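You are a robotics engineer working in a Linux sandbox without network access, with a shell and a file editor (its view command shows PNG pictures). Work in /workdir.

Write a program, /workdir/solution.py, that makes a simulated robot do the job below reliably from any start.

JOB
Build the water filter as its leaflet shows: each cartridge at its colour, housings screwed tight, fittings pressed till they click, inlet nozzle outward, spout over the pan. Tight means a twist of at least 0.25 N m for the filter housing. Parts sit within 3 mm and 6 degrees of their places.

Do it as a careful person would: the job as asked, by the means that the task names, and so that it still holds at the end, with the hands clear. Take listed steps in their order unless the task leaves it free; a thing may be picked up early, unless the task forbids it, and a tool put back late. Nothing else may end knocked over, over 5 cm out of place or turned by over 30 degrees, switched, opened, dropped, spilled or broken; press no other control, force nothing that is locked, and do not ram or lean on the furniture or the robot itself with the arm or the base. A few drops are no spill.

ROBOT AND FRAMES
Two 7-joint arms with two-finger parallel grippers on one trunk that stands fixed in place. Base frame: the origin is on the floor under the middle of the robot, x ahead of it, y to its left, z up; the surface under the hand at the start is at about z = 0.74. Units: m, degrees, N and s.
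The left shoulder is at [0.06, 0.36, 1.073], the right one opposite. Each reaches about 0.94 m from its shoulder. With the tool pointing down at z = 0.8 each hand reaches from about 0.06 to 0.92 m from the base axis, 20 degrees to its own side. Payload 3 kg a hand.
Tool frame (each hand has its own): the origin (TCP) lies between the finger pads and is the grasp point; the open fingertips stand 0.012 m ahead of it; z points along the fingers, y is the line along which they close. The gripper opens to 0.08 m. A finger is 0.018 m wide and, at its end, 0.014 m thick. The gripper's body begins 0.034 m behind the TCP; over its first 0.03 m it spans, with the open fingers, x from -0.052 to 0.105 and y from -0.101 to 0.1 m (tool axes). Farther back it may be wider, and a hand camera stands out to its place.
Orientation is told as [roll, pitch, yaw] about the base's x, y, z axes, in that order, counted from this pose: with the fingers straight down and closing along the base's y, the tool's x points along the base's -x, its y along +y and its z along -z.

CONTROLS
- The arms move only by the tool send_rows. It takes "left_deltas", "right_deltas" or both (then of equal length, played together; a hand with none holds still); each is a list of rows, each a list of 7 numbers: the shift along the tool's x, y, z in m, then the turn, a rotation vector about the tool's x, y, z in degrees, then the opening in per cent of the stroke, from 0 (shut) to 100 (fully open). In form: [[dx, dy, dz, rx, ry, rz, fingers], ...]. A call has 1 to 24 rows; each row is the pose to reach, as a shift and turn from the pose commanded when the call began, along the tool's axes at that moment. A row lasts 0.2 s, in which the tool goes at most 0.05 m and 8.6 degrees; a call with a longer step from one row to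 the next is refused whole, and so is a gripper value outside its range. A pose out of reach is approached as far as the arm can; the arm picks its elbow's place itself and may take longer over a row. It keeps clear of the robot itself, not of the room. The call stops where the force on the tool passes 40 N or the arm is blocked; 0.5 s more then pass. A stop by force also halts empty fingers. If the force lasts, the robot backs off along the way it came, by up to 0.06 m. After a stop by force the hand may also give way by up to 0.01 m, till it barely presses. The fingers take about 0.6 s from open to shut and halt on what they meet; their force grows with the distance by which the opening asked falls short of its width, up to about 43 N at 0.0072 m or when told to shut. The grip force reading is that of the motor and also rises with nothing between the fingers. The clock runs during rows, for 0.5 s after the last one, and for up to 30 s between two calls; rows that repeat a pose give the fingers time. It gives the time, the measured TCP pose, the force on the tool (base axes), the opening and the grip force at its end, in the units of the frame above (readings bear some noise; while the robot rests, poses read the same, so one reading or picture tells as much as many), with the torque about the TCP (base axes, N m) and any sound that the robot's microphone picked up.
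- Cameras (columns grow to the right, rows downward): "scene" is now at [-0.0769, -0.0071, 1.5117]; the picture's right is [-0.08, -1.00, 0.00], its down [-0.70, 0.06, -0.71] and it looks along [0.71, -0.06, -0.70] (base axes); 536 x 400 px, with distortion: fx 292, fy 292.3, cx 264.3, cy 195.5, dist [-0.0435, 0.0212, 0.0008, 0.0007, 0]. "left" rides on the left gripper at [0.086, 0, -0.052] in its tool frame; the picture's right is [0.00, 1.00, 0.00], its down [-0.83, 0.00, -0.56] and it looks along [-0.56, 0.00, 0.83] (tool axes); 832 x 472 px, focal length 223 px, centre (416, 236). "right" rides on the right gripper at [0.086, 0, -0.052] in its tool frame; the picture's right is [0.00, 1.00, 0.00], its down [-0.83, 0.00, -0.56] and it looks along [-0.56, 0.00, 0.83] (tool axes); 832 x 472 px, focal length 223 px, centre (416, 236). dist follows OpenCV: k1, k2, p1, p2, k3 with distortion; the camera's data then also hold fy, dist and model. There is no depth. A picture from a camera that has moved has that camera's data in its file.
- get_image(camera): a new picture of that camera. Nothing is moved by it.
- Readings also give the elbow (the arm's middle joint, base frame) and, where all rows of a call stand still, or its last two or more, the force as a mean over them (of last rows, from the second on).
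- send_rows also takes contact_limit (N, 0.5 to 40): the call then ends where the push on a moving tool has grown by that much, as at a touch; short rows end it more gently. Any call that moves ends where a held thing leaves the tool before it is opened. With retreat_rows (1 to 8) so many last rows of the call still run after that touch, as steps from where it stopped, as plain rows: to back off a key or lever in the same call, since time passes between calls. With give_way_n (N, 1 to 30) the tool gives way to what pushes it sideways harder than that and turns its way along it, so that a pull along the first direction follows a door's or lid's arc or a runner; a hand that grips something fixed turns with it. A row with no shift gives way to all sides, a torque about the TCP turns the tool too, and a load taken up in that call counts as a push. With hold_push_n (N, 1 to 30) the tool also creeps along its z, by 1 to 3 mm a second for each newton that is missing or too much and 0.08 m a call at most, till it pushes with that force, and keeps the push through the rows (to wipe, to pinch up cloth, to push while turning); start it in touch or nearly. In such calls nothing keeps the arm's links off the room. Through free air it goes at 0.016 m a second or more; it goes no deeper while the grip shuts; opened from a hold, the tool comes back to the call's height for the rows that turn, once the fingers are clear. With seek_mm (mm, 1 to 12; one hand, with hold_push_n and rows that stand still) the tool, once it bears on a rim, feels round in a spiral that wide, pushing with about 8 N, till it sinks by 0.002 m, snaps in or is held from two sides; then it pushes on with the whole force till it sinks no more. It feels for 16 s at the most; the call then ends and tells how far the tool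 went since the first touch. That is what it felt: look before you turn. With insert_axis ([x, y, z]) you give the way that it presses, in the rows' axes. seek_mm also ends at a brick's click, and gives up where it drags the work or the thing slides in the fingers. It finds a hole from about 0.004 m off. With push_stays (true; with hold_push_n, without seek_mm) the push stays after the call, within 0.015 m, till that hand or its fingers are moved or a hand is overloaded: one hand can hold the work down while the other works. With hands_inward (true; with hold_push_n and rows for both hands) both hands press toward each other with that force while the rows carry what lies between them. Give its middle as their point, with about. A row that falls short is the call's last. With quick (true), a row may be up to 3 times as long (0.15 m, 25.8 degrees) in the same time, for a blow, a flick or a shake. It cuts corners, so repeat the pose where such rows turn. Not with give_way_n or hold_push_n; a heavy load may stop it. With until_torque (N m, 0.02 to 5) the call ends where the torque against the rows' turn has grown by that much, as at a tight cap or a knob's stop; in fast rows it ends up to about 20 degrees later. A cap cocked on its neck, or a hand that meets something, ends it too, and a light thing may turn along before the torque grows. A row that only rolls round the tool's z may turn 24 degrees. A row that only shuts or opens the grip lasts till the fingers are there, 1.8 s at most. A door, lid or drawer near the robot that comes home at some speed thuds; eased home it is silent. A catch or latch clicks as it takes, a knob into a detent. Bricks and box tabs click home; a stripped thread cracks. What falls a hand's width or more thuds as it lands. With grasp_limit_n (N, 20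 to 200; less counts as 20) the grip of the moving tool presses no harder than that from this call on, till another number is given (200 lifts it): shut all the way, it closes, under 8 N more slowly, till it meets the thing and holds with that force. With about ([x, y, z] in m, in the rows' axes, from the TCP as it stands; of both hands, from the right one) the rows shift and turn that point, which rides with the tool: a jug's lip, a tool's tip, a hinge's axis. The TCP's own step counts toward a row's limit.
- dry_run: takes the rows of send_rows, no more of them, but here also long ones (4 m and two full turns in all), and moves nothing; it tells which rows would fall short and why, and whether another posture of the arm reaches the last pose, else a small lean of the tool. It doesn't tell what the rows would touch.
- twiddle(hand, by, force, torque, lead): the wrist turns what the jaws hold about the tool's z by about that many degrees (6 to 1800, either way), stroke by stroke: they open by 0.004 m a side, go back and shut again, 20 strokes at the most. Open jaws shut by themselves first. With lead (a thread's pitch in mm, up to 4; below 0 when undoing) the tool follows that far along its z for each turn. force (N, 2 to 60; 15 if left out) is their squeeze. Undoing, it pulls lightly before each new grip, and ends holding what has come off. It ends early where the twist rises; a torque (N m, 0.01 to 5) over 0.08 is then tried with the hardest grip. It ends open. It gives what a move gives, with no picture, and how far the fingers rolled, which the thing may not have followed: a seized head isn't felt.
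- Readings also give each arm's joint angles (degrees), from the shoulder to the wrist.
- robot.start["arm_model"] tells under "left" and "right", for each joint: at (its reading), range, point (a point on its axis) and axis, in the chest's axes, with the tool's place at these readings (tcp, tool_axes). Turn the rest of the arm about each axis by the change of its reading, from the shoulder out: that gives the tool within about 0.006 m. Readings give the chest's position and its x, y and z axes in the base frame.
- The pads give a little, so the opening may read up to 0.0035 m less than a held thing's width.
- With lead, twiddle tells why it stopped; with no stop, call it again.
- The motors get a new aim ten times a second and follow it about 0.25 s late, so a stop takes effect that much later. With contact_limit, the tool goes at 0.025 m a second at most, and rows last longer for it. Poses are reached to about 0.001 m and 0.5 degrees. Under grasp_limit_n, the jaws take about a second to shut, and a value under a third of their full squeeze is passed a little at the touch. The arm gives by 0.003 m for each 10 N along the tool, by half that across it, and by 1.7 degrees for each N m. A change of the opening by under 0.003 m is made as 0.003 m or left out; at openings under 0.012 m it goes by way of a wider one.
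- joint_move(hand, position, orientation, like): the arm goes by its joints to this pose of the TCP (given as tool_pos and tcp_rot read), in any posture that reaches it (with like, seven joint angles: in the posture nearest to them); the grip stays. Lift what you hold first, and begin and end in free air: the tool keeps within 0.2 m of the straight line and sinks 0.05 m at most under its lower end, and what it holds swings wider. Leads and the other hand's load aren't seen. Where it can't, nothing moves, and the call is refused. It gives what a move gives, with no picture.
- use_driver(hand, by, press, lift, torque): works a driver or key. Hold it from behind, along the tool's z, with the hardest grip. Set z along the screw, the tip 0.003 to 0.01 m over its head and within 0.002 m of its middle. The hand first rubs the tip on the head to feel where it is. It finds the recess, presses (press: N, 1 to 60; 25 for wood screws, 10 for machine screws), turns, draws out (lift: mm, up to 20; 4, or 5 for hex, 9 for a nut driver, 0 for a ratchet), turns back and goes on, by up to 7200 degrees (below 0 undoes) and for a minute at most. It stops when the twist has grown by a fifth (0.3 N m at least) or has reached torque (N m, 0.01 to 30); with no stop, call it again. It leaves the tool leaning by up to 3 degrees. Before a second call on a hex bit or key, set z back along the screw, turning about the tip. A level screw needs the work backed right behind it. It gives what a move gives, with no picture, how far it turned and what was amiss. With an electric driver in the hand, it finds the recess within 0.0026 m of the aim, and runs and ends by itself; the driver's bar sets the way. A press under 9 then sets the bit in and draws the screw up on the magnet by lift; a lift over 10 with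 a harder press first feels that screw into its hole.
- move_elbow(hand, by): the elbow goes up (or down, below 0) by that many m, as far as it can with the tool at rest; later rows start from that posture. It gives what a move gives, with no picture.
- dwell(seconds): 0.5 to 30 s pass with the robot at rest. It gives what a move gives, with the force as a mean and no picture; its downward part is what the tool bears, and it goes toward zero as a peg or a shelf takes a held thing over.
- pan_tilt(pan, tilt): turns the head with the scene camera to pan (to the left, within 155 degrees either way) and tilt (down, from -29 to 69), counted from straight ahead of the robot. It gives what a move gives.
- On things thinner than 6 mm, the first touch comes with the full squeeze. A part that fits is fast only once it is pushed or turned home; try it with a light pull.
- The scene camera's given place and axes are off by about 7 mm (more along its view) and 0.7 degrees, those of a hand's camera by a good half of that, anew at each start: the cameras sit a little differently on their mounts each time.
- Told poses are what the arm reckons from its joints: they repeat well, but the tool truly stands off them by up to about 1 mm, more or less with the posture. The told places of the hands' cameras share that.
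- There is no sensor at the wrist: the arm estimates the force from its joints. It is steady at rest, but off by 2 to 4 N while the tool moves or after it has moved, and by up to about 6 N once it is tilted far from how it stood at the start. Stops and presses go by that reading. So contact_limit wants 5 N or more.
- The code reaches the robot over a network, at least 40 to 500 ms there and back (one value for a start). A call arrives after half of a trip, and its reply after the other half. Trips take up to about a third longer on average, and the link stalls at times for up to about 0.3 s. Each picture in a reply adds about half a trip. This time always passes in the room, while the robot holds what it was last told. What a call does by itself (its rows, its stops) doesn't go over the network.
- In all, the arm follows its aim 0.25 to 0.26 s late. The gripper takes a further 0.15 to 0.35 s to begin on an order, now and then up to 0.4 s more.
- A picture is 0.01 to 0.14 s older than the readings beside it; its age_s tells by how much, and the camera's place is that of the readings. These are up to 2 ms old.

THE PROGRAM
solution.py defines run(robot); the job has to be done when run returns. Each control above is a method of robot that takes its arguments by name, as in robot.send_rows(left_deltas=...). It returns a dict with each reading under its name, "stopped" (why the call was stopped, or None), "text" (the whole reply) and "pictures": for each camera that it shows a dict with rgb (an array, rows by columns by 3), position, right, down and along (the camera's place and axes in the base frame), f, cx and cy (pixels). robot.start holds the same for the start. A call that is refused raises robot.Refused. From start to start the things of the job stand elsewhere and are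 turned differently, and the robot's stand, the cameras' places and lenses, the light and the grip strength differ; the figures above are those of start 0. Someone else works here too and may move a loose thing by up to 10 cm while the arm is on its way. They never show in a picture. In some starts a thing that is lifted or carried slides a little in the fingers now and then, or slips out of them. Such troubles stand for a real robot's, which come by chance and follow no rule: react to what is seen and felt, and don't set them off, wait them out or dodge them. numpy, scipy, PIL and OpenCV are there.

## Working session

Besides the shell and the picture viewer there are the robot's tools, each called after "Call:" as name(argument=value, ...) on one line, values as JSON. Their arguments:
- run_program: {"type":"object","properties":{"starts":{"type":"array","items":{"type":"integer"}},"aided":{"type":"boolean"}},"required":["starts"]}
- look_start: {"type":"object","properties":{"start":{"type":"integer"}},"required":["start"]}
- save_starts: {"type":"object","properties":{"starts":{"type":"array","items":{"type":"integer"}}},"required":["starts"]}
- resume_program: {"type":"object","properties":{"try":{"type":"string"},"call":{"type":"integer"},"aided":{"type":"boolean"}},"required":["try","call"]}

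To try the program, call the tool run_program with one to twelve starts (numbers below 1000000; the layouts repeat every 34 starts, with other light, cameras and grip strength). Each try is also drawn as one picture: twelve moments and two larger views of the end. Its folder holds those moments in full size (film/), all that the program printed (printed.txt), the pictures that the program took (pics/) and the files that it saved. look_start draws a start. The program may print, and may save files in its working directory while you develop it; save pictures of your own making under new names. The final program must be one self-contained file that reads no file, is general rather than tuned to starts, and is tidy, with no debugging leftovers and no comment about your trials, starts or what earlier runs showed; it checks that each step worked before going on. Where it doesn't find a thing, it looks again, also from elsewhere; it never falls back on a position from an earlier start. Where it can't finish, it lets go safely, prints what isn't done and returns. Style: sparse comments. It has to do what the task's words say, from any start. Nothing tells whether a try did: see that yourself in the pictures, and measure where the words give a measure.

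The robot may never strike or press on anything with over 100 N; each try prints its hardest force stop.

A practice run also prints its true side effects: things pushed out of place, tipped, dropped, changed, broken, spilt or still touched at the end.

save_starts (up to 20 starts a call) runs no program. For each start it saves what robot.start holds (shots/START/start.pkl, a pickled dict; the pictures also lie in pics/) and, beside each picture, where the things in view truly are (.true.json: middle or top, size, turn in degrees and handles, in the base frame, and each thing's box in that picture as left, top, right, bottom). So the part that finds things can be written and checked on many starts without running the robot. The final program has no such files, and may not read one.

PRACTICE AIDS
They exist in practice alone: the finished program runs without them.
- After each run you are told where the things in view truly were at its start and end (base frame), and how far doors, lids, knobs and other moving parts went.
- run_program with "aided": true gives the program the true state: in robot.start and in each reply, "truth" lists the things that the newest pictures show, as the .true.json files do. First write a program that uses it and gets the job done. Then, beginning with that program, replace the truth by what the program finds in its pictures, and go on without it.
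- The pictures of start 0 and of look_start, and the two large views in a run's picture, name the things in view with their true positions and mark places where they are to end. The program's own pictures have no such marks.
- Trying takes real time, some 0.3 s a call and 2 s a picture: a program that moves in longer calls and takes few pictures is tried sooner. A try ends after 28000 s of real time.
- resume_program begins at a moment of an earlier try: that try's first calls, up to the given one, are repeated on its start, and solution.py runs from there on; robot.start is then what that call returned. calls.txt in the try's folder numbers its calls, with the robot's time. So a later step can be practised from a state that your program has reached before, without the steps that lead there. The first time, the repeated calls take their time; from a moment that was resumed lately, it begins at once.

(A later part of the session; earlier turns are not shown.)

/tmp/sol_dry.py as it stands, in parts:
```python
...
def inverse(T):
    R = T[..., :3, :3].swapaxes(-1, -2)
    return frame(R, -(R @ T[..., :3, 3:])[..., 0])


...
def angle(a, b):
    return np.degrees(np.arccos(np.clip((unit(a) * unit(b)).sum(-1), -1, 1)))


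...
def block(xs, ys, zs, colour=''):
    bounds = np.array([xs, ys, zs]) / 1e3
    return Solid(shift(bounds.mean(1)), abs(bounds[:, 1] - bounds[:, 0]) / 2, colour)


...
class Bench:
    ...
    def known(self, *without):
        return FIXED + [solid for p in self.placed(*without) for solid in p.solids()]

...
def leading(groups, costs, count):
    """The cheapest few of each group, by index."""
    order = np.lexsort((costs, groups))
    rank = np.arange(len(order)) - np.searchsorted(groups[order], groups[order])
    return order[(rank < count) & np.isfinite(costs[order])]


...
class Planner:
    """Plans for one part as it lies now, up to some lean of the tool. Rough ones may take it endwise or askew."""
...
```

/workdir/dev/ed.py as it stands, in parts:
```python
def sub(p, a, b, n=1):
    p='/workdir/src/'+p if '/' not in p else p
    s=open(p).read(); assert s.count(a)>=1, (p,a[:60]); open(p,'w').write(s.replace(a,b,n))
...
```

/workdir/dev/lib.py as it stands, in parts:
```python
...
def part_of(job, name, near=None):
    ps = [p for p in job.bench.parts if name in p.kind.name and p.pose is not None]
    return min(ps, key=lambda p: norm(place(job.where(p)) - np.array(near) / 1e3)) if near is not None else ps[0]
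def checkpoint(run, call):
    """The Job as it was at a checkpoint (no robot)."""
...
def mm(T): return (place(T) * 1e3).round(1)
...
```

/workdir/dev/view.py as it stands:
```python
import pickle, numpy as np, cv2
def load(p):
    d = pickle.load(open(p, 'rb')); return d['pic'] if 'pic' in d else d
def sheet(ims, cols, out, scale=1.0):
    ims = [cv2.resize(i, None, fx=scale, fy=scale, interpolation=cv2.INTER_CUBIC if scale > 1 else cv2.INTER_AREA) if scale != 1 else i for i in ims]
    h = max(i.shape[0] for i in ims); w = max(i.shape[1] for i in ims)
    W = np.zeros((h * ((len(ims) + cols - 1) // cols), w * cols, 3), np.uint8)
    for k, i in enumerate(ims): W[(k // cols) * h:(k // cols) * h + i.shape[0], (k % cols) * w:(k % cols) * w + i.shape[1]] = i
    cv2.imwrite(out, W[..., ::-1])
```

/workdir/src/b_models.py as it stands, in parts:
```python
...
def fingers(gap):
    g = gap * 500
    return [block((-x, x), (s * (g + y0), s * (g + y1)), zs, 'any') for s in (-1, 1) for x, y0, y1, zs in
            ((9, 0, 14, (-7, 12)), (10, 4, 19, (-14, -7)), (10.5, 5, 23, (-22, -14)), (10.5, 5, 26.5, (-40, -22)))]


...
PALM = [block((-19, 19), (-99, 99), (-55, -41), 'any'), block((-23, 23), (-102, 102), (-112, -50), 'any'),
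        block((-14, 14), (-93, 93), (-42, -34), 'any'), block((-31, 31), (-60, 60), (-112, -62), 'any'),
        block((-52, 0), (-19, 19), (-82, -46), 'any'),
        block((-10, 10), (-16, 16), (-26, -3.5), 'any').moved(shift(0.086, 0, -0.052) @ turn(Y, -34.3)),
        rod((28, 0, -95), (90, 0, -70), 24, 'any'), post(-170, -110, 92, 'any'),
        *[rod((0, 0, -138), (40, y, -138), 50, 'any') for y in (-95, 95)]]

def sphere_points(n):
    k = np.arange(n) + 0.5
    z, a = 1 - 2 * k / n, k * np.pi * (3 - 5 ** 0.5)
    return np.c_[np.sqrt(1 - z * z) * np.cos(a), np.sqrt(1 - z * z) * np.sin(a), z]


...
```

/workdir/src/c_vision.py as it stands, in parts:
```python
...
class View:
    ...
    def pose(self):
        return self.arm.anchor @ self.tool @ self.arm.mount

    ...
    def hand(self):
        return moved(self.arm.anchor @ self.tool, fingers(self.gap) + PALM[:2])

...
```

```bash
cd /workdir && cat src/h_hands.py src/i_job.py; cat dev/hooks.py dev/b.sh
```

```text
# Taking parts, setting them down and fastening them.

PROBES = np.array([(0, 0), (1.2, 0), (-1.2, 0), (0, 1.1), (0, -1.1), (2.3, 0), (-2.3, 0), (1.3, 1.3), (-1.3, -1.3), (1.3, -1.3), (-1.3, 1.3)]) / 1e3
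PUSHES = (20, 27, 34)
TIGHT = (LINK, SIEVE, STOPPER, VALVE, KNOB, SPOUT)
TOPS = {LINK: (0.022, 0), RING: (0.046, 0), VALVE: (0.0095, 0.0103)}


class Worker(Lookout):
    def take(self, plan):
        part, arm = plan.part, self.use(plan.arm)
        before, obstacles = part.pose, self.obstacles()
        hover = lifted(before @ plan.tool, 0.04)
        arm.rise(obstacles)
        arm.grip(plan.gap)
        if not arm.fly(hover, plan.posture, obstacles, 0.93):
            part.failed.append(before @ plan.tool)
            raise Trouble('there is no free way')
        views = [arm.look()]
        self.audit(views[0])
        arm.glide(hover, obstacles)
        views.append(arm.look())
        self.locate(part, views, True)
        if np.any(np.array(mismatch(part.kind, before, part.pose)) > (0.008, 14)):
            self.locate(part, self.observe(place(part.pose), part.kind.radius, 4, views, part), True)
            raise Trouble(f'the {part.kind.name} lies otherwise than it seemed')
        grasp = frame((spin(Z * rotvec(part.pose @ inverse(before))[2]) @ hover)[:3, :3], place(part.pose @ plan.tool))
        self.close_on(plan, grasp)
        arm.glide(lifted(arm.pose, 0.04), self.obstacles())
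        self.inspect()

    def close_on(self, plan, grasp):
        part, arm, obstacles = plan.part, plan.arm, self.obstacles()
        grasps = lifted(grasp, np.arange(5) * 0.0005)
        room = hand_clearance(grasps, plan.gap, obstacles, 0.0003)
        if room.max() < -0.0007:
            raise Trouble('there is no room for the fingers')
        grasp = grasps[(room - 0.2 * np.arange(5) * 0.0005).argmax()]
        part.failed.append(grasp)
        arm.glide(lifted(grasp, 0.04), obstacles)
        arm.glide(lifted(grasp, 0.004), obstacles)
        if part.kind is RING:
            arm.lower(grasp, 5)
        else:
            arm.slide(grasp, 0.001, contact_limit=7)
        if abs(arm.pose[2, 3] - grasp[2, 3]) > 0.0028:
            raise Trouble('the fingers have met something')
        arm.grip(0)
        if not -0.0038 < arm.gap - plan.width < 0.002:
            arm.grip(plan.gap)
            raise Trouble(f'the fingers have missed the {part.kind.name}')
        # The pads centre and square what they hold, but leave it as it lay within their plane.
        ideal = inverse(plan.closed)
        held = ideal @ plan.tool @ inverse(arm.pose) @ part.pose
        arm.hold(part, nudge(ideal, np.r_[place(held) - place(ideal), rotvec(held @ inverse(ideal))] * (1, 0, 1, 0, 1, 0)))
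        part.failed.pop()
        part.fast, part.pushes = False, 0

    def carry(self, targets, extra, height):
        """Bring the held part to that height above the best of the targets; that target."""
        arm, obstacles = self.arm, self.obstacles()
        tools = targets @ inverse(arm.load.pose)
        room = way_in(tools, np.full(len(tools), min(0.08, arm.gap + 0.006)), obstacles)
        costs = extra + comfort(tools[:, 2, 2]) + room_cost(room + 0.001)
        return targets[arm.reach(tools, costs, obstacles, height)]

    def release(self):
        """Open as wide as there is room for, and draw back the clearest way."""
        arm, part = self.arm, self.arm.let_go()
        gaps = np.minimum(0.08, arm.gap + np.array([0.026, 0.018, 0.012, 0.008, 0.0045]))
        free = hand_clearance(np.array([arm.pose] * len(gaps)), gaps, self.obstacles(part)) > 0.001
        arm.grip(gaps[free.argmax() if free.any() and part.kind is not RING else -1])
        back = -arm.pose[:3, 2]
        legs = [shift(np.outer(np.linspace(0.004, 0.045, 10), way)) @ arm.pose for way in (Z, unit(Z + back), back)]
        arm.glide(max(legs, key=lambda leg: arm.clearance(leg, self.obstacles(), 0.003).sum())[-1], self.obstacles())
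        return part

    def set_down(self, targets, extra):
        tool = self.carry(targets, extra, 0.012) @ inverse(self.arm.load.pose)
        self.arm.lower(tool, 5)
        self.check(self.release(), True)

    def enter(self, seat, target, forces):
        """Feel for the way into the seat, round where it is seen to be; the tool's pose for the part at home there."""
        arm, height = self.arm, seat.entry
        for look in sorted({seat.entry, min(seat.entry, 0.03)}, reverse=True):
            if not arm.slide(lifted(target @ inverse(arm.load.pose), look + 0.006), 0.005, contact_limit=6):
                raise Trouble(f'the {seat.kind.name} has met something above its seat')
            self.register([self.inspect()], place(target))
            height = look
        across, tries = unit(np.cross(arm.pose[:3, 1], Z)), 2
        for a, b in PROBES:
            tool = shift(a * across + b * np.cross(Z, across)) @ target @ inverse(arm.load.pose)
            arm.slide(lifted(tool, height + 0.003), 0.004)
            for force in forces:
                height = arm.lower(tool, force)
                if height < 0.003:
                    break
            if tries and seat.kind in TIGHT and 0.003 < height < seat.entry - 0.004:
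                (tool, height), tries = self.wriggle(tool, height, force), tries - 1
            if height < seat.inside:
                return tool
            arm.slide(lifted(arm.pose, 0.003), 0.004)
        raise Trouble(f"the {seat.kind.name} doesn't go in")

    def wriggle(self, tool, height, force):
        """Tilt a part that sticks halfway about its lower end; the tool's pose with which it goes deepest, and how high it stays."""
        arm, tried = self.arm, [(tool, height)]
        end = place(tool @ arm.load.pose) - Z * arm.load.kind.middle
        for tilt in (3.5, -3.5, 7, -7, None):
            trial = min(tried, key=lambda t: t[1])[0] if tilt is None else about(end, turn(tool[:3, 1], tilt)) @ tool
            arm.slide(lifted(arm.pose, max(height + 0.002 - tried[-1][1], 0.0005)), 0.004)
            arm.slide(lifted(trial, max(height + 0.002, tried[-1][1])), 0.004)
            tried.append((trial, arm.lower(trial, force)))
            if tried[-1][1] < max(0.003, height - 0.0028):
                break
        return tried[-1]

    def insert(self, seat):
        arm, part, clicks = self.arm, self.arm.load, self.arm.clicks
        target = lifted(self.carry(seat.targets(), 0, seat.entry - seat.hold + 0.008), -seat.hold)
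        straight = seat.snaps and arm.pose[2, 2] < -0.9 and part.kind is not LINK
        tool = self.enter(seat, target, (6, 12, 20) if straight else (6, 10) if seat.snaps else (5,))
        for force in PUSHES if straight else ():
            if arm.clicks == clicks:
                arm.lower(tool, force)
        self.release()
        part.fast = seat.snaps and arm.clicks > clicks
        if part.kind is RING:
            part.pose = lifted(seat.pose, 0.003)
        self.check(part)

    def come_over(self, part, point, yaws, gap):
        """Bring the tool straight above a point of a seated part; its pose at that point."""
        arm = self.use(self.handy(point))
        arm.rise(self.obstacles(), point[2] + 0.04)
        arm.grip(gap)
        tools = shift(point) @ turn(Z, yaws) @ DOWN
        costs = room_cost(way_in(tools, np.full(len(tools), gap), self.obstacles(part)) + 0.001)
        return tools[arm.reach(tools, costs, self.obstacles(), 0.035)]

    def press(self, seat, part):
        """Press a part home with the fingertips: a link on both caps, the valve beside its stem, a ring beside its boss."""
        yaws, (gap, below) = np.arange(0, 360, 180 if part.kind is LINK else 30), TOPS.get(part.kind, (0, 0))
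        tool = self.come_over(part, place(seat.pose) + Z * (part.kind.middle - below + 0.012), yaws, gap)
        arm, clicks = self.arm, self.arm.clicks
        self.register([arm.look()], place(seat.pose))
        arm.glide(lifted(tool, part.pose[2, 3] - seat.pose[2, 3] + below + 0.005), self.obstacles())
        for force in PUSHES if seat.snaps else (10,):
            if arm.clicks == clicks:
                height = arm.lower(tool, force)
        part.pose, part.fast, part.pushes = lifted(seat.pose, height), arm.clicks > clicks, part.pushes + 1
        arm.slide(lifted(tool, 0.04))
        self.check(part)

    def screw(self, seat, part):
        """Turn a housing by its cap till the twist rises."""
        cap = place(part.pose) + Z * (HOUSING.middle - 0.007)
        tool = self.come_over(part, np.r_[(cap + place(seat.pose))[:2] / 2, cap[2]], np.arange(0, 360, 15), 0.072)
        arm, part.pushes = self.arm, part.pushes + 1
        if not arm.slide(tool, 0.003, contact_limit=8):
            raise Trouble('the fingers have met the housing')
        arm.call('twiddle', hand=arm.side, by=1200, force=20, torque=0.45, lead=3)
        part.fast = 'twist at the wrist rose' in arm.text
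        part.pose = lifted(part.pose, max(arm.pose[2, 3] - tool[2, 3], seat.pose[2, 3] - part.pose[2, 3]))
        arm.grip(0.072)
        arm.glide(lifted(arm.pose, 0.035), self.obstacles())
        self.check(part)


# The leaflet's steps, and the way through them.


class Seat:
    """Where a part belongs. Counted from there in mm, it comes in from entry, is in below inside, and is let go of at hold."""

    def __init__(self, kind, at, z, entry, inside, snaps=False, hold=0):
        self.kind, self.pose, self.snaps = kind, kind.standing(*at, z), snaps
        self.entry, self.inside, self.hold = entry / 1e3, inside / 1e3, hold / 1e3

    def targets(self):
        return self.kind.alike(lifted(self.pose, self.hold))

    def has(self, part):
        """Whether the part is in this seat, though maybe not home."""
        offset = place(part.pose) - place(self.pose)
        return norm(offset[:2]) < 0.003 + self.kind.radius / 6 and offset[2] < min(self.entry, 0.02) and \
            mismatch(self.kind, self.pose, part.pose)[1] < (5 if self.kind is ELBOW and not part.fast else 20)

    def is_home(self, part, slack):
        off, askew = mismatch(self.kind, self.pose, part.pose)
        return off < 0.0025 * slack and askew < max(2.8, np.degrees(0.0016 / self.kind.radius)) * slack


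STEPS = [[Seat(LINK, (-50, 92), 782.3, 11, 5, True), Seat(LINK, (-50, 26), 782.3, 11, 5, True), Seat(SIEVE, (-50, 150), 779.5, 16, 5)],
         [Seat(STOPPER, (-50, -24), 782.3, 11, 6, True), Seat(VALVE, (-50, -66), 781.5, 12, 7, True), Seat(ELBOW, (-50, 150), 780, 27, 8, True)],
         [Seat(COLLAR, (45, -135), 779.5, 20, 5), Seat(KNOB, (-50, -66), 803, 13.5, 7, True), Seat(PAN, (-40, -135), 779.7, 7, 2.2)],
         [*[Seat(RING, at, 779.5, 30, 30, hold=28) for at in BOSSES], Seat(GRID, (-40, -135), 782, 17.5, 4)],
         [Seat(kind, at, 791.3, 19.5, 6) for kind, at in zip(CARTRIDGES, BOSSES)],
         [Seat(HOUSING, at, 783.5, 106, 12, hold=7.5) for at in BOSSES],
         [Seat(SPOUT, (45, -135), 789.7, 10, 5.5, True)]]
STAGES = 'direct', 'stand', 'fetch'
PAN_FRAME = np.array([-0.04, -0.135, 0.78])
SPOTS = np.array([PAN_FRAME, *itertools.product((-0.16, -0.23), np.arange(-0.36, 0.5, 0.06), [TABLE])])


class Job(Worker):
    def __init__(self, robot):
        super().__init__(robot)
        self.done = {}

    def resting(self, part, poses, toward):
        """Free places on a level top for a part turned like these poses, with costs. Large parts keep to the sides."""
        kind, others = part.kind, self.bench.known(part)[len(FIXED):]
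        turned = (turn(Z, np.arange(0, 360, 30))[:, None] @ frame(poses[:, :3, :3])).reshape(-1, 4, 4)
        turned = lifted(turned, 0.0003 - apply(turned, kind.cloud.points)[..., 2].min(1))
        upright = (abs(turned[:, 2, 2]) > 0.9).all()
        costs = 2 * norm(SPOTS - place(self.where(part))) + 3 * norm(SPOTS - toward)
        costs += 3 * (kind in LARGE) * (abs(SPOTS[:, 1]) < 0.28)
        costs[0] = costs.min() if upright and kind.radius < 0.036 else np.inf
        costs[distance(others + BOARD[:1], SPOTS + Z * 0.02) < min(kind.radius, 0.055) + 0.005] = np.inf
        costs += 30 * np.maximum(kind.radius + 0.04 - distance(others + ROOM[1:], SPOTS), 0)
        best = np.argsort(costs)[:3]
        targets = (shift(SPOTS[best])[:, None] @ turned).reshape(-1, 4, 4)
        costs = np.repeat(costs[best] - costs.min(), len(turned)) + 0.7 * (1 + targets[:, 0, 2]) * (not upright)
        free = kind.cloud.clearance(targets, others + BOARD[:1] + ROOM[1:]) > 0.012
        targets, costs = targets[free], costs[free]
        if upright:
            return targets, costs
        return np.vstack([lifted(targets, drop) for drop in (0, 0.004, 0.009)]), np.concatenate([costs, costs + 1, costs + 2.5])

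    def where(self, part):
        return self.arm.pose @ part.pose if part.held else part.pose

    def direct(self, part, seat, obstacles):
        """A plan that takes the part to its seat in one go."""
        plan = abs(part.pose[2, 2]) > 0.9 and Planner(part, obstacles, self.arms, 22).best(seat.targets(), 0, 3)
        return plan or Planner(part, obstacles, self.arms).best(seat.targets(), 0)

    def stand(self, part, seat, obstacles):
        """A plan that stands the part up where there is room to take it from above."""
        if part.kind is not SPOUT:
            goals = self.resting(part, np.array([SAME, turn(X, 180)][:1 + part.kind.ends]), place(seat.pose))
            plan = abs(part.pose[2, 2]) > 0.9 and Planner(part, obstacles, self.arms, 22).best(*goals)
            return plan or Planner(part, obstacles, self.arms).best(*goals)

    def fetch(self, part, seat, obstacles):
        """A plan that lays the part on its side on the front of the table."""
        kind, lying = part.kind, abs(part.pose[2, 2]) < 0.7
        sides = (kind.flat, -kind.flat) if kind.turns else circle(1, 1, 8)
        goals = self.resting(part, kind.levelled(part.pose)[None] if lying else np.array([swing(side, Z) for side in sides]), place(seat.pose))
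        plan = Planner(part, obstacles, self.arms, 55 if lying else 92).best(*goals)
        if lying and kind not in LARGE and not (plan and plan.cost < 4.5):
            return Planner(part, obstacles, self.arms, 55, rough=True).best(*goals) or plan
        return plan

    def best_move(self, parts, seat, stages, *without):
        """A good plan of the earliest stage that has one, or else the cheapest. No part goes through a stage twice running."""
        plans = []
        for k, stage in enumerate(stages):
            for part in (p for p in parts if p.stage != stage):
                plan = getattr(self, stage)(part, seat, self.bench.known(part, *without))
                if plan:
                    plan.cost, plan.stage = plan.cost + 4 * k, stage
                    plans.append(plan)
            if any(plan.cost < 4 * k + 8 for plan in plans):
                break
        return min(plans, key=lambda plan: plan.cost, default=None)

    def aside(self, part, seat):
        return self.best_move([part], seat, STAGES[1:] if part.kind in LARGE or abs(part.pose[2, 2]) > 0.7 else STAGES[2:])

    def make_room(self, parts, seat, stages, depth=0):
        """A plan that moves aside something that keeps the hand from these parts, or from the seat."""
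        points = np.array([place(p.pose) + Z * 0.04 for p in parts] + [place(seat.pose)])
        near = sorted(self.bench.loose(*parts), key=lambda other: distance(other.solids(), points).min())[:6]
        guilty = next((other for other in near if self.best_move(parts, seat, stages, other)), None)
        plan = guilty and (self.aside(guilty, seat) or not depth and self.make_room([guilty], seat, STAGES[1:], 1))
        return plan or next(filter(None, (self.aside(other, seat) for other in near[:4] if not other.stage)), None)

    def move(self, parts, seat):
        """Take one of the parts a stage nearer to the seat."""
        strays = [p for p in self.bench.loose(*parts) if seat.kind.cloud.clearance(seat.pose, p.solids())[0] < 0.002]
        if strays:
            plan = self.aside(strays[0], seat) or self.make_room(strays, seat, STAGES[1:])
        else:
            plan = self.best_move(parts, seat, STAGES) or self.make_room(parts, seat, STAGES)
        if not plan:
            for part in parts:
                part.lose()
            raise Trouble(f"the {seat.kind.name} can't be got at")
        self.take(plan)
        if plan.stage == 'direct':
            plan.part.stage = None
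            self.insert(seat)
        else:
            plan.part.stage = plan.stage
            self.set_down(*plan.goals)

    def advance(self, seat, slack):
        """Do the next thing toward filling a seat; the part, once it is seen to be home."""
        for part in self.bench.missing():
            if part.kind in LARGE and part.last is not None and part.pose is None:
                self.search(part)
                part.last = None
        parts = [p for p in self.bench.loose() if p.kind is seat.kind]
        if not parts:
            return self.search(self.bench.missing(seat.kind)[0])
        part = next((p for p in parts if seat.has(p)), None)
        fastens = seat.snaps or seat.kind is HOUSING
        if part and (part.fast or not fastens) and (seat.snaps or seat.is_home(part, slack)):
            return part
        if part and seat.kind is HOUSING and part.pushes < 3:
            self.screw(seat, part)
        elif part and (seat.snaps or seat.kind is RING) and seat.kind is not SPOUT and part.pushes < 2:
            self.press(seat, part)
        else:
            self.move([part] if part else parts, seat)

    def recover(self):
        """Put down what is held, on a free place or else right below, and go up."""
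        arm = self.arm
        for remedy in range(3):
            try:
                if arm.load and remedy == 0:
                    pose = arm.load.kind.levelled(self.where(arm.load))
                    self.set_down(*self.resting(arm.load, pose[None], place(pose)))
                elif arm.load:
                    arm.slide(lifted(arm.pose, TABLE - arm.pose[2, 3]), 0.004, contact_limit=5)
                    self.release().lose()
                return arm.rise(self.obstacles())
            except Trouble:
                continue

    def fill(self, seat):
        for attempt in range(16):
            try:
                part = self.advance(seat, 1 + max(attempt - 3, 0) / 12)
                if part:
                    part.fitted, self.done[seat] = True, part
                    part.pose = seat.pose if seat.snaps and seat.kind.turns != 1 else part.pose
                    return
            except Trouble:
                self.recover()

    def build(self):
        for step in STEPS:
            for seat in step * 2:
                if seat not in self.done:
                    self.fill(seat)
            if not all(seat in self.done for seat in step):
                return


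def run(robot):
    job = Job(robot)
    try:
        job.begin(robot)
        job.build()
        job.park()
    except Trouble as trouble:
        print('Stopped:', trouble)
        job.recover()
    left = [seat.kind.name for step in STEPS for seat in step if seat not in job.done]
    if left:
        print('Not fitted:', ', '.join(left))


# ---- development hooks (not part of the solution) ----
import pickle, time as _time, traceback as _tb, io as _io, os as _os
LOG = open('log.txt', 'w')
_S = dict(calls=0, t='0', views=0, t0=_time.time(), note='', ck=0)
KINDS = {k.name: k for k in LARGE + SMALL}
SEATS = [s for step in STEPS for s in step]
def log(*a):
    LOG.write(' '.join(str(x) for x in a) + '\n'); LOG.flush()
def mm(T): return '(%.1f %.1f %.1f)' % tuple(place(T) * 1e3)
def tilt(T): return '%.0f' % angle(T[:3, 2], Z)
def clock(): return f"[c{_S['calls']} t{_S['t']} r{_time.time() - _S['t0']:.0f} u{_time.process_time():.0f}]"
class _Robot:
    def __init__(s, robot): s.r, s.start, s.Refused = robot, robot.start, robot.Refused
    def __getattr__(s, name):
        def f(**k):
            out = getattr(s.r, name)(**k); _S['calls'] += 1; _S['t'] = out.get('time_s', _S['t']); _S['reply'] = out; return out
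        return f
def wrap(cls, name):
    def deco(f):
        old = getattr(cls, name); setattr(cls, name, lambda *a, **k: f(old, *a, **k))
    return deco
@wrap(Arm, 'call')
def _(old, self, control, aim=None, **k):
    try:
        return old(self, control, aim, **k)
    finally:
        keep = [l for l in self.text.split('\n') if l.strip() and not (l.startswith(('left_', 'right_', 'chest', 'head', 'time_s')) or 'joints allow' in l or 'stops so far' in l)]
        keep = [l.replace('the force on the tool changed by as much as was asked', 'touch').split('; the commanded pose')[0] for l in keep]
        o = {a: b for a, b in k.items() if not a.endswith('deltas') and a not in ('hand', 'position', 'orientation', 'like', 'seconds')}
        e = f" dq={np.abs(np.degrees(self.q) - k['like']).max():.0f}" if control == 'joint_move' else ''
        log(f"    c{_S['calls']} {_S['t']} {self.side[0]} {control[:5]} {o or ''} p={mm(self.pose)} F={np.round(_S['reply'].get(self.side + '_contact_force', 0)).tolist()} gap={self.gap * 1e3:.1f}{e} {'! ' + str(keep) if keep else ''}")
@wrap(Arm, 'look')
def _(old, arm):
    v = old(arm); _S['views'] += 1; v.n = _S['views']
    d = dict(png=cv2.imencode('.png', v.rgb)[1], lens=v.lens, tool=v.tool, gap=v.gap, anchor=arm.anchor, mount=arm.mount, balance=arm.balance, side=arm.side,
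             parts=[(p.kind.name, p.pose, p.held) for p in _S['job'].bench.parts], truth=_S['reply'].get('truth'), call=_S['calls'])
    pickle.dump(d, open(f'v{v.n:03d}.pkl', 'wb')); return v
@wrap(Arm, 'lower')
def _(old, arm, goal, force):
    h = old(arm, goal, force); log(f'   lower {force} N -> {h * 1e3:.1f} clicks {arm.clicks} xy {((place(arm.pose) - place(goal))[:2] * 1e3).round(1)}'); return h
@wrap(Search, 'best')
def _(old, s, starts, given=()):
    f = _S['found'] = old(s, starts, given); return f
@wrap(Search, 'refine')
def _(old, s, *a, **k):
    f = old(s, *a, **k); _S.setdefault('refined', []).append((s.kind, f)); del _S['refined'][:-24]; return f
def sight(f): return f'q {f.quality:.2f} e {f.edges:.2f} f {f.fill:.2f} s {f.seen:.1f} lead {f.lead:.2f}' if f else 'none'
@wrap(Lookout, 'locate')
def _(old, job, part, views, resting):
    b = part.pose
    try: old(job, part, views, resting)
    finally:
        log(f"  LOCATE v{[v.n for v in views]} {part.kind.name} {mm(b)} -> {mm(part.pose) + ' tilt ' + tilt(part.pose) + ' turn %.1f' % mismatch(part.kind, b, part.pose)[1] if part.pose is not None else 'LOST'} {sight(_S['found'])}")
@wrap(Lookout, 'inspect')
def _(old, job):
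    part = job.arm.load; b = part.pose; _S['refined'] = []
    try: return old(job)
    finally:
        if part.held:
            T = job.arm.pose @ part.pose; fs = [f for _, f in _S['refined']]; k = int(np.argmin([abs(f.pose - T).max() for f in fs])) if fs else 0
            log(f"  INHAND v{_S['views']} {mm(b)} d {((place(part.pose) - place(b)) * 1e3).round(1)} r {np.degrees(rotvec(part.pose @ inverse(b))).round(1)} #{k} {sight(fs[k]) if fs else ''}")
@wrap(Lookout, 'audit')
def _(old, job, view):
    _S['refined'] = []
    try: old(job, view)
    finally: log(f'   audit v{view.n}', *[f'{k.name[:4]} {f.edges:.2f}/{f.fill:.2f}/{f.seen:.1f}' for k, f in _S['refined']])
_align = align
def align(*a):
    x, e = _align(*a); _S['align'] = (x, e); return x, e
@wrap(Lookout, 'register')
def _(old, job, views, point):
    old(job, views, point); x, e = _S['align']; log(f'   register {(x[[0, 1, 3]] * 1e3).round(1)} n {len(e)} e {e.mean() if len(e) else 0:.2f}')
_calibrate = calibrate
def calibrate(arm, views):
    e = _calibrate(arm, views); log('CALIBRATE', arm.side, len(views), round(e, 2), mm(inverse(arm.anchor))); return e
@wrap(Bench, 'sweep')
def _(old, bench, kind, views, *a):
    was = bench.missing(kind); old(bench, kind, views, *a)
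    for p in was:
        if p.pose is not None: log(f"  FOUND {kind.name} {mm(p.pose)} tilt {tilt(p.pose)} az {np.degrees(np.arctan2(p.pose[1, 2], p.pose[0, 2])):.0f} least {a[-1]} last {sight(_S['found'])}")
def show(pl): return f'{pl.cost:.1f} {pl.arm.side[0]} w{pl.width * 1e3:.0f}+{(pl.gap - pl.width) * 1e3:.0f} lean {angle((pl.part.pose @ pl.tool)[:3, 2], -Z):.0f}' if pl else 'none'
for _n in ('direct', 'stand', 'fetch'):
    @wrap(Job, _n)
    def _(old, job, part, seat, obs, n=_n):
        t = _time.time(); pl = old(job, part, seat, obs); log(f"  plan {n} {part.kind.name} {mm(part.pose)} tilt {tilt(part.pose)} {'w/o' if len(obs) < len(job.bench.known(part)) else ''} {show(pl)} {_time.time() - t:.1f}s"); return pl
for _n in ('take', 'insert', 'set_down', 'press', 'screw', 'search', 'recover', 'make_room'):
    @wrap(Job, _n)
    def _(old, job, *a, n=_n):
        what = f'{a[0].stage} {a[0].part.kind.name} {show(a[0])} tcp {mm(a[0].tool)}' if n == 'take' else a[0].kind.name if a and hasattr(a[0], 'kind') else ''
        log(f' {n.upper()} {what} {clock()}')
        try: return old(job, *a)
        except Trouble as e:
            if n == 'recover' or n == 'set_down': log(' trouble in', n, e)
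            raise
@wrap(Worker, 'carry')
def _(old, job, *a):
    T = old(job, *a); log(f'  carried to {mm(T)} tilt {tilt(T)} lean {angle(job.arm.pose[:3, 2], -Z):.0f} {clock()}'); return T
def _state(job):
    parts = job.bench.parts; plain = lambda o: {k: v for k, v in vars(o).items() if k not in ('robot', 'kind', 'load')}
    return dict(arms=[plain(a) for a in job.arms], arm=job.arms.index(job.arm), parts=[plain(p) for p in parts], views=_S['views'], calls=_S['calls'],
                done={SEATS.index(s): parts.index(p) for s, p in job.done.items()}, start=_S['start'])
def restore(job, d):
    parts = job.bench.parts
    for a, s in zip(job.arms, d['arms']): vars(a).update(s)
    for p, s in zip(parts, d['parts']): vars(p).update(s)
    job.arm = job.arms[d['arm']]; job.done.update({SEATS[k]: parts[v] for k, v in d['done'].items()})
    _S['views'], _S['calls'] = d['views'], d['calls']
@wrap(Job, 'advance')
def _(old, job, seat, slack):
    if not job.arm.load: pickle.dump(_state(job), open(f"ck{_S['calls']:04d}.pkl", 'wb'))
    log(f'== {seat.kind.name} {mm(seat.pose)} {clock()}')
    if _S['calls'] > LIMIT or _time.time() - _S['t0'] > REAL or SEATS.index(seat) >= STOP: raise KeyboardInterrupt
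    try:
        part = old(job, seat, slack)
    except Trouble as e:
        log(' TROUBLE', e); _S['troubles'] = _S.get('troubles', 0) + 1
        if _S['troubles'] > TROUBLES: raise KeyboardInterrupt
        raise
    if part: log(f'DONE {seat.kind.name} off {((place(part.pose) - place(seat.pose)) * 1e3).round(1)} turn {mismatch(seat.kind, seat.pose, part.pose)[1]:.1f} {clock()}')
    return part
@wrap(Lookout, 'begin')
def _(old, job, robot):
    _S['job'] = job
    restore(job, _S['resume']) if RESUME else old(job, robot)
    log('MISSING', [p.kind.name for p in job.bench.missing()], clock())
RESUME, LIMIT, REAL, STOP, TROUBLES = None, 4000, 5000, 99, 12
_run = run
def run(robot):
    r = _S['robot'] = _Robot(robot)
    if RESUME:
        _S['resume'] = pickle.load(open(RESUME, 'rb')); r.start = _S['resume']['start']
    _S['start'] = {**r.start, 'pictures': {k: {a: b for a, b in v.items() if a != 'rgb'} for k, v in r.start['pictures'].items()}}
    try: _run(r)
    except KeyboardInterrupt: log('CUT SHORT'); print('cut short')
    except Exception: log(_tb.format_exc()); print('exception')
    log('END', clock())
#!/bin/bash
# b.sh 'python settings'  -> solution.py with dev hooks
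cd /workdir; cat src/[a-z]_*.py dev/hooks.py > solution.py; echo "$1" >> solution.py; python -c "import ast;ast.parse(open('solution.py').read())"
```

```bash
cd /workdir && cat dev/lib.py dev/dry.py dev/sum.sh dev/lg.sh dev/ed.py; ls runs | tail; tail -12 /tmp/dry/log3.txt | cut -c1-170
```

```text
import glob, pickle, os, time, sys
for _f in sorted(glob.glob('/workdir/src/[a-z]_*.py')): exec(compile(open(_f).read(), _f, 'exec'))
from view import sheet, load
np.set_printoptions(precision=3, suppress=True, linewidth=200)
CAM = frame(np.array([[0, 1, 0], [-0.8265, 0, -0.563], [-0.563, 0, 0.8265]]).T, (0.086, 0, -0.052))
class FakeArm:
    def __init__(s, side): s.side = side; s.mount = CAM; s.anchor = SAME; s.gap = 0.08; s.balance = np.ones(3)
def campose(P):
    u, _, v = np.linalg.svd(np.c_[P['right'], P['down'], P['along']]); return frame(u @ v, P['position'])
def toolpose(r, side): return frame(Rotation.from_euler('xyz', r[side + '_tcp_rot'], degrees=True).as_matrix(), r[side + '_tool_pos']) @ DOWN
def mkview(arm, d, fix=SAME):
    arm.gap = d.get('gap', 0.08); arm.told = d['pose'] if 'pose' in d else fix @ campose(d['pic']) @ inverse(CAM)
    v = View(arm, d['pic']); v.target = d.get('target'); return v
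def cal(arm, views, key):
    f = f'/workdir/dev/cache/cal{key}.pkl'
    if not os.path.exists(f):
        e = calibrate(arm, views); pickle.dump((arm.mount, arm.anchor, arm.balance, e), open(f, 'wb'))
    arm.mount, arm.anchor, arm.balance, arm.e = pickle.load(open(f, 'rb'))
def session(s):
    d = f'/workdir/runs/007_start{s}'; st = pickle.load(open(d + '/start.pkl', 'rb')); out = {}
    for c in 'LR':
        arm = FakeArm(c)
        for f in sorted(glob.glob(f'{d}/{c}_*.pkl'), key=lambda f: f[-7:]): out.setdefault(f.split('_')[-2], []).append(mkview(arm, pickle.load(open(f, 'rb'))))
        cal(arm, [v for v in out['base'] if v.arm is arm], f's{s}{c}')
    for t in st['truth']: t['p'] = np.array(t['centre']) - place(st['S'])
    return st, out
SETS = {int(d.split('start')[1]): d for d in sorted(glob.glob('/workdir/runs/00[45]_start*')) if os.path.exists(d + '/R4.pkl')}
def survey(s):
    d = SETS[s]; st = pickle.load(open(d + '/start.pkl', 'rb')); out = []; r = pickle.load(open(f'/workdir/shots/{s}/start.pkl', 'rb'))
    for c, side in zip('LR', ('left', 'right')):
        arm = FakeArm(c); fix = toolpose(r, side) @ CAM @ inverse(campose(r['pictures'][side]))
        vs = [mkview(arm, pickle.load(open(f'{d}/{c}{k}.pkl', 'rb')), fix) for k in range(5)]; cal(arm, vs, f'{s}{c}'); out += vs
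    st['S'] = shift(st['C'] - [0.0005, 0, 0])
    for t in st['truth']: t['p'] = np.array(t['centre']) - place(st['S'])
    return st, out
def outline_px(v, solids, T, step=0.001):
    eye = apply(inverse(T), place(v.pose)); P = np.vstack([s.outline(eye, step)[0] for s in solids])
    ok = (cast(solids, eye, P - eye, 1e-4) > 0.999) & (distance(solids, P) > -1e-4); P = apply(T, P[ok]); return P[apply(inverse(v.pose), P)[:, 2] > 0.01]
def draw(v, solids, T, half=None, size=240, step=0.001, centre=None):
    P = outline_px(v, solids, T, step); c = place(T) if centre is None else np.array(centre); eye = place(v.pose)
    half = half or (norm(P - c).max() * 1.25 if len(P) else 0.03)
    a = unit(c - eye); r = unit(np.cross(a, Z + 0.05 * X)); d = np.cross(a, r); t = np.linspace(-half, half, size)
    im = cv2.remap(v.rgb, v.project(c + t[None, :, None] * r + t[:, None, None] * d).astype(np.float32), None, cv2.INTER_CUBIC)
    Q = eye + (P - eye) * (norm(c - eye) / ((P - eye) @ a))[:, None] - c
    uv = np.round((np.c_[Q @ r, Q @ d] / half + 1) / 2 * (size - 1)).astype(int); uv = uv[((uv >= 0) & (uv < size)).all(1)]
    im[uv[:, 1], uv[:, 0]] = (0, 255, 0); return im
def overlay(v, items, step=0.002):
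    im = v.rgb.copy()
    for solids, T in items:
        uv = np.round(v.project(outline_px(v, solids, T, step))).astype(int); uv = uv[((uv >= 0) & (uv < v.size)).all(1)]; im[uv[:, 1], uv[:, 0]] = (0, 255, 0)
    return im
def label(im, text):
    im = np.ascontiguousarray(im)
    for k, t in enumerate(text.split('\n')):
        cv2.putText(im, t, (2, 11 + 12 * k), 0, 0.38, (0, 0, 0), 3); cv2.putText(im, t, (2, 11 + 12 * k), 0, 0.38, (255, 255, 0), 1)
    return im
def show(S,f,w,size=300):
    kind=S.kind; rel=inverse(w.pose)@f.pose
    P,n,off,st=w.edges(kind.seen,rel,1.5); m=np.minimum(2*st,1)*np.exp(-(off/0.8)**2)
    c=w.view.project(place(f.pose)[None])[0]; uv=w.view.pixels(apply(rel,P)); h=abs(uv-c).max()*1.2
    M=np.array([[size/2/h,0,size/2-c[0]*size/2/h],[0,size/2/h,size/2-c[1]*size/2/h]])
    im=cv2.warpAffine((255*(w.view.rgb/255.)**0.7).astype(np.uint8),M,(size,size),flags=cv2.INTER_CUBIC)
    for (u,v),k in zip(uv@M[:,:2].T+M[:,2],m): cv2.circle(im,(int(u),int(v)),1,(int(255*(1-k)),int(255*k),0),-1)
    return im
ims=[]
KINDS={k.name:k for k in LARGE+SMALL}
def loadv(f):
    d=pickle.load(open(f,'rb')); a=FakeArm('x'); a.anchor,a.mount,a.balance,a.told,a.gap=d['anchor'],d['mount'],d['balance'],d['tool'],d['gap']
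    L=d['lens']; v=View(a,dict(rgb=d['rgb'],f=L[0,0],cx=L[0,2]+0.5,cy=L[1,2]+0.5)); v.parts=[(KINDS[n],(a.anchor@a.told@T if h else T)) for n,T,h in d['parts'] if T is not None]; v.name=os.path.basename(f)[:-4]; return v
def crop(v,c,half=0.04,size=400,lines=False):
    im=draw(v,[s for k,T in v.parts for s in moved(T,k.solids) if norm(place(T)-c)<half*1.5]+SOCKETS if lines else ROOM[3:],SAME,half,size,centre=c); return label((255*(im/255.)**0.8).astype(np.uint8),v.name)
def RUN(r): return glob.glob(f'/workdir/runs/{r}')[0] if '_' in r else None
class RArm(FakeArm):
    load = None
    pose = property(lambda s: s.anchor @ s.told)
    def look(s): return s.view
def replay(run, n, *more):
    """A Lookout as it was at view n; job.views has that view and the more."""
    job = Job.__new__(Job); job.bench = Bench(); job.views = []
    for k in (n, *more)[::-1]:
        d = pickle.load(open(f'/workdir/runs/{run}/v{k:03d}.pkl', 'rb')); a = RArm(d['side'])
        a.anchor, a.mount, a.balance, a.told, a.gap = d['anchor'], d['mount'], d['balance'], d['tool'], d['gap']
        L = d['lens']; a.view = View(a, dict(rgb=cv2.imdecode(d['png'], 1), f=L[0, 0], cx=L[0, 2] + 0.5, cy=L[1, 2] + 0.5)); a.view.n = k; job.views.insert(0, a.view)
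    for p, (_, T, h) in zip(job.bench.parts, d['parts']):
        p.pose, p.held = T, h
        if h: a.load = p
    job.arm, job.arms = a, [a]
    return job
def bright(im, g=0.75): return (255 * (im / 255.) ** g).astype(np.uint8)
def part_of(job, name, near=None):
    ps = [p for p in job.bench.parts if name in p.kind.name and p.pose is not None]
    return min(ps, key=lambda p: norm(place(job.where(p)) - np.array(near) / 1e3)) if near is not None else ps[0]
def checkpoint(run, call):
    """The Job as it was at a checkpoint (no robot)."""
    d = pickle.load(open(f'/workdir/runs/{run}/ck{call:04d}.pkl', 'rb'))
    class R: start = d['start']
    job = Job(R); parts = job.bench.parts; seats = [s for step in STEPS for s in step]
    for a, s in zip(job.arms, d['arms']): vars(a).update(s)
    for p, s in zip(parts, d['parts']): vars(p).update(s)
    job.arm = job.arms[d['arm']]; job.done.update({seats[k]: parts[v] for k, v in d['done'].items()})
    return job
def mm(T): return (place(T) * 1e3).round(1)
def showplan(pl): return f'{pl.cost:.1f} {pl.arm.side[0]} w{pl.width * 1e3:.0f}+{(pl.gap - pl.width) * 1e3:.0f} lean {angle((pl.part.pose @ pl.tool)[:3, 2], -Z):.0f} tcp {mm(pl.tool)}' if pl else 'none'
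import sys,os; sys.path.insert(0,'/workdir/dev'); os.makedirs('/tmp/dry',exist_ok=True); os.chdir('/tmp/dry')
import pickle,time
exec(open(os.environ.get('SOL','/workdir/solution.py')).read())
class R: pass
_reach=Planner.reachable
def reachable(self,costs,chosen,targets,goals):
    out=[]
    plans=_reach(self,costs,chosen,targets,goals)
    for pl in plans: pl.target=min([t for t,k in zip(targets,chosen) if np.array_equal(self.tools[k],pl.tool)],key=lambda t:comfort((t@pl.closed)[2,2]))
    return plans
Planner.reachable=reachable
for s in map(int,sys.argv[1:]):
    LOG=open(f'log{s}.txt','w'); out=[]; t0=time.time()
    r=R(); r.start=pickle.load(open(f'/workdir/shots/{s}/start.pkl','rb')); job=Job(r)
    for a in job.arms: a.anchor=pickle.load(open(f'/workdir/dev/cache/cal{s}{a.side[0].upper()}.pkl','rb'))[1]
    for p,(n,T) in zip(job.bench.parts,pickle.load(open(f'/workdir/dev/cache/inv{s}.pkl','rb'))):
        if T is None: T=p.kind.standing(-230,480,740)
        p.pose=T
        for h in p.kind.homes:
            if norm(place(h)-place(T))<0.01: p.pose=frame((p.kind.levelled(T))[:3,:3],[*place(T)[:2],h[2,3]])
    def take(pl):
        job.plan=pl; out.append(f"{pl.stage[0].upper()}:{pl.part.kind.name.split()[0 if 'cart' in pl.part.kind.name or 'link' in pl.part.kind.name else -1][:5]} {pl.cost:.0f}{pl.arm.side[0]} {angle((pl.part.pose@pl.tool)[:3,2],-Z):.0f}/{angle((pl.target@pl.closed)[:3,2],-Z):.0f}")
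        if len(out)>45: raise KeyboardInterrupt
    def insert(seat): job.plan.part.pose=seat.pose; job.plan.part.fast=True
    def set_down(T,e): job.plan.part.pose=job.plan.target
    def stop(*a): out.append('STUCK'); raise KeyboardInterrupt
    job.take,job.insert,job.set_down,job.recover,job.search=take,insert,set_down,stop,stop
    _S['start']=None
    try: job.build()
    except KeyboardInterrupt: pass
    print(f'#{s} done {len(job.done)} moves {len(out)} {time.time()-t0:.0f}s',', '.join(out),flush=True)
#!/bin/bash
# compact story of a run: one line per seat
awk '/^ TAKE/ {printf " %s:%s(%s)", substr($2,1,1), ($3 ~ /sediment|carbon|mineral|link|spout/ && $4 !~ /collar/ ? substr($3,1,5) : substr($4,1,5)), $(NF-3); next}
/^ PRESS/ {printf " P"} /^ SCREW/ {printf " SCR"} /^ SEARCH/ {printf " SEARCH"} /^ MAKE_ROOM/ {printf " MR"}
/^ TROUBLE/ {s=$0; sub(/ TROUBLE (the )?/,"",s); printf " <%s>", substr(s,1,44)}
/^DONE/ {s=$0; sub(/DONE [a-z]+ /,"",s); sub(/ t[0-9.]+ r.*/,"",s); gsub(/ +/," ",s); print " => " s}
/^(MISSING|CUT|END|Traceback|[A-Za-z]*Error)/ {print}' /workdir/runs/$1/log.txt | sed 's/(\[/(/g'
#!/bin/bash
# lg.sh RUN level(0 top,1 skills,2 fits,3 details,4 calls) [from call] [to call]
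awk -v L=${2:-1} -v A=${3:-0} -v B=${4:-99999} '{ if (match($0,/\[c[0-9]+ /)) c=substr($0,RSTART+2,RLENGTH-3)+0; else if (match($0,/^    c[0-9]+ /)) c=substr($0,6,RLENGTH-6)+0; match($0,/^ */); if (c>=A && c<=B && (RLENGTH<=L || (L>=2 && $0 ~ /! / && $0 !~ /touch/))) print }' /workdir/runs/$1/log.txt | cut -c1-${W:-260}
def sub(p, a, b, n=1):
    p='/workdir/src/'+p if '/' not in p else p
    s=open(p).read(); assert s.count(a)>=1, (p,a[:60]); open(p,'w').write(s.replace(a,b,n))
def span(p, a, b, new):
    p='/workdir/src/'+p if '/' not in p else p
    s=open(p).read(); i=s.index(a); j=s.index(b,i) if b else len(s); open(p,'w').write(s[:i]+new+s[j:])
016_start1
017_start0
017_start1
018_start1
019_start1
019_start5
020_start14
020_start3
020_start5
021_start14
  plan direct filter housing (105.9 384.2 776.5) tilt 89  3.0 l w55+16 lean 21 6.1s
== filter housing (40.0 40.0 844.0) [c0 t0 r264 u207]
DONE filter housing off [0. 0. 0.] turn 0.0 [c0 t0 r264 u207]
== filter housing (40.0 -45.0 844.0) [c0 t0 r264 u207]
  plan direct filter housing (105.9 384.2 776.5) tilt 89  2.4 l w55+16 lean 36 6.1s
== filter housing (40.0 -45.0 844.0) [c0 t0 r270 u213]
DONE filter housing off [0. 0. 0.] turn 0.0 [c0 t0 r270 u213]
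== spout (45.0 -135.0 864.6) [c0 t0 r270 u213]
  plan direct spout (-230.0 300.0 749.8) tilt 90  none 1.2s
  plan stand spout (-230.0 300.0 749.8) tilt 90  none 0.0s
 MAKE_ROOM  [c0 t0 r271 u214]
 TROUBLE the spout can't be got at
```

```bash
cd /workdir && grep -h "^END" runs/020_start*/log.txt; cat > /tmp/p1.py <<'EOF'
from ed import sub, span
# 6: hand mask
sub('c_vision.py', "fingers(self.gap) + PALM[:2])", "fingers(self.gap) + PALM[:3] + [SHADE])")
sub('b_models.py', "\n\n\ndef sphere_points", "\nSHADE = block((-19, 19), (-99, 99), (-55, -31), 'any')\n\n\ndef sphere_points")
sub('c_vision.py', "fingers(self.gap) + PALM[:3] + [SHADE])", "fingers(self.gap) + [PALM[1], WRIST])")
sub('b_models.py', "SHADE = block", "WRIST = block")
EOF
export OMP_NUM_THREADS=1 OPENBLAS_NUM_THREADS=1; cat > /tmp/t1.py <<'EOF'
from lib import *
job = checkpoint('020_start5', 226)
for p in job.bench.parts:
    if p.pose is not None: print(p.kind.name, mm(p.pose), round(float(angle(p.pose[:3,2],Z))), round(float(np.degrees(np.arctan2(p.pose[1,1],p.pose[0,1])))), p.stage, len(p.failed), p.fitted)
print(mm(inverse(job.arms[0].anchor)))
link = part_of(job,'link',(170,170,764))
for rough in (False, True):
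    t=time.time(); P = Planner(link, job.bench.known(link), job.arms, 92, rough)
    ok = np.isfinite(P.costs); print(rough, len(P.costs), ok.sum(), time.time()-t)
    if ok.any():
        for k in leading(P.family, P.costs, 1):
            T = link.pose @ P.tools[k]; print('  ', round(P.costs[k],1), 'w', P.widths[k], 'z', T[:3,2].round(2), 'y', T[:3,1].round(2), mm(P.tools[k]), P.strains[k].round(1))
EOF
PYTHONPATH=dev python /tmp/t1.py
```

```text
END [c1669 t2923.4 r3048 u1272]
END [c814 t1356.5 r1017 u235]
END [c655 t1531.5 r1765 u955]Traceback (most recent call last):
  File "/tmp/t1.py", line 1, in <module>
    from lib import *
  File "/workdir/dev/lib.py", line 2, in <module>
    for _f in sorted(glob.glob('/workdir/src/[a-z]_*.py')): exec(compile(open(_f).read(), _f, 'exec'))
                                                            ~~~~^^^^^^^^^^^^^^^^^^^^^^^^^^^^^^^^^^^^^^
  File "/workdir/src/a_geom.py", line 4, in <module>
    import cv2
ModuleNotFoundError: No module named 'cv2'
```

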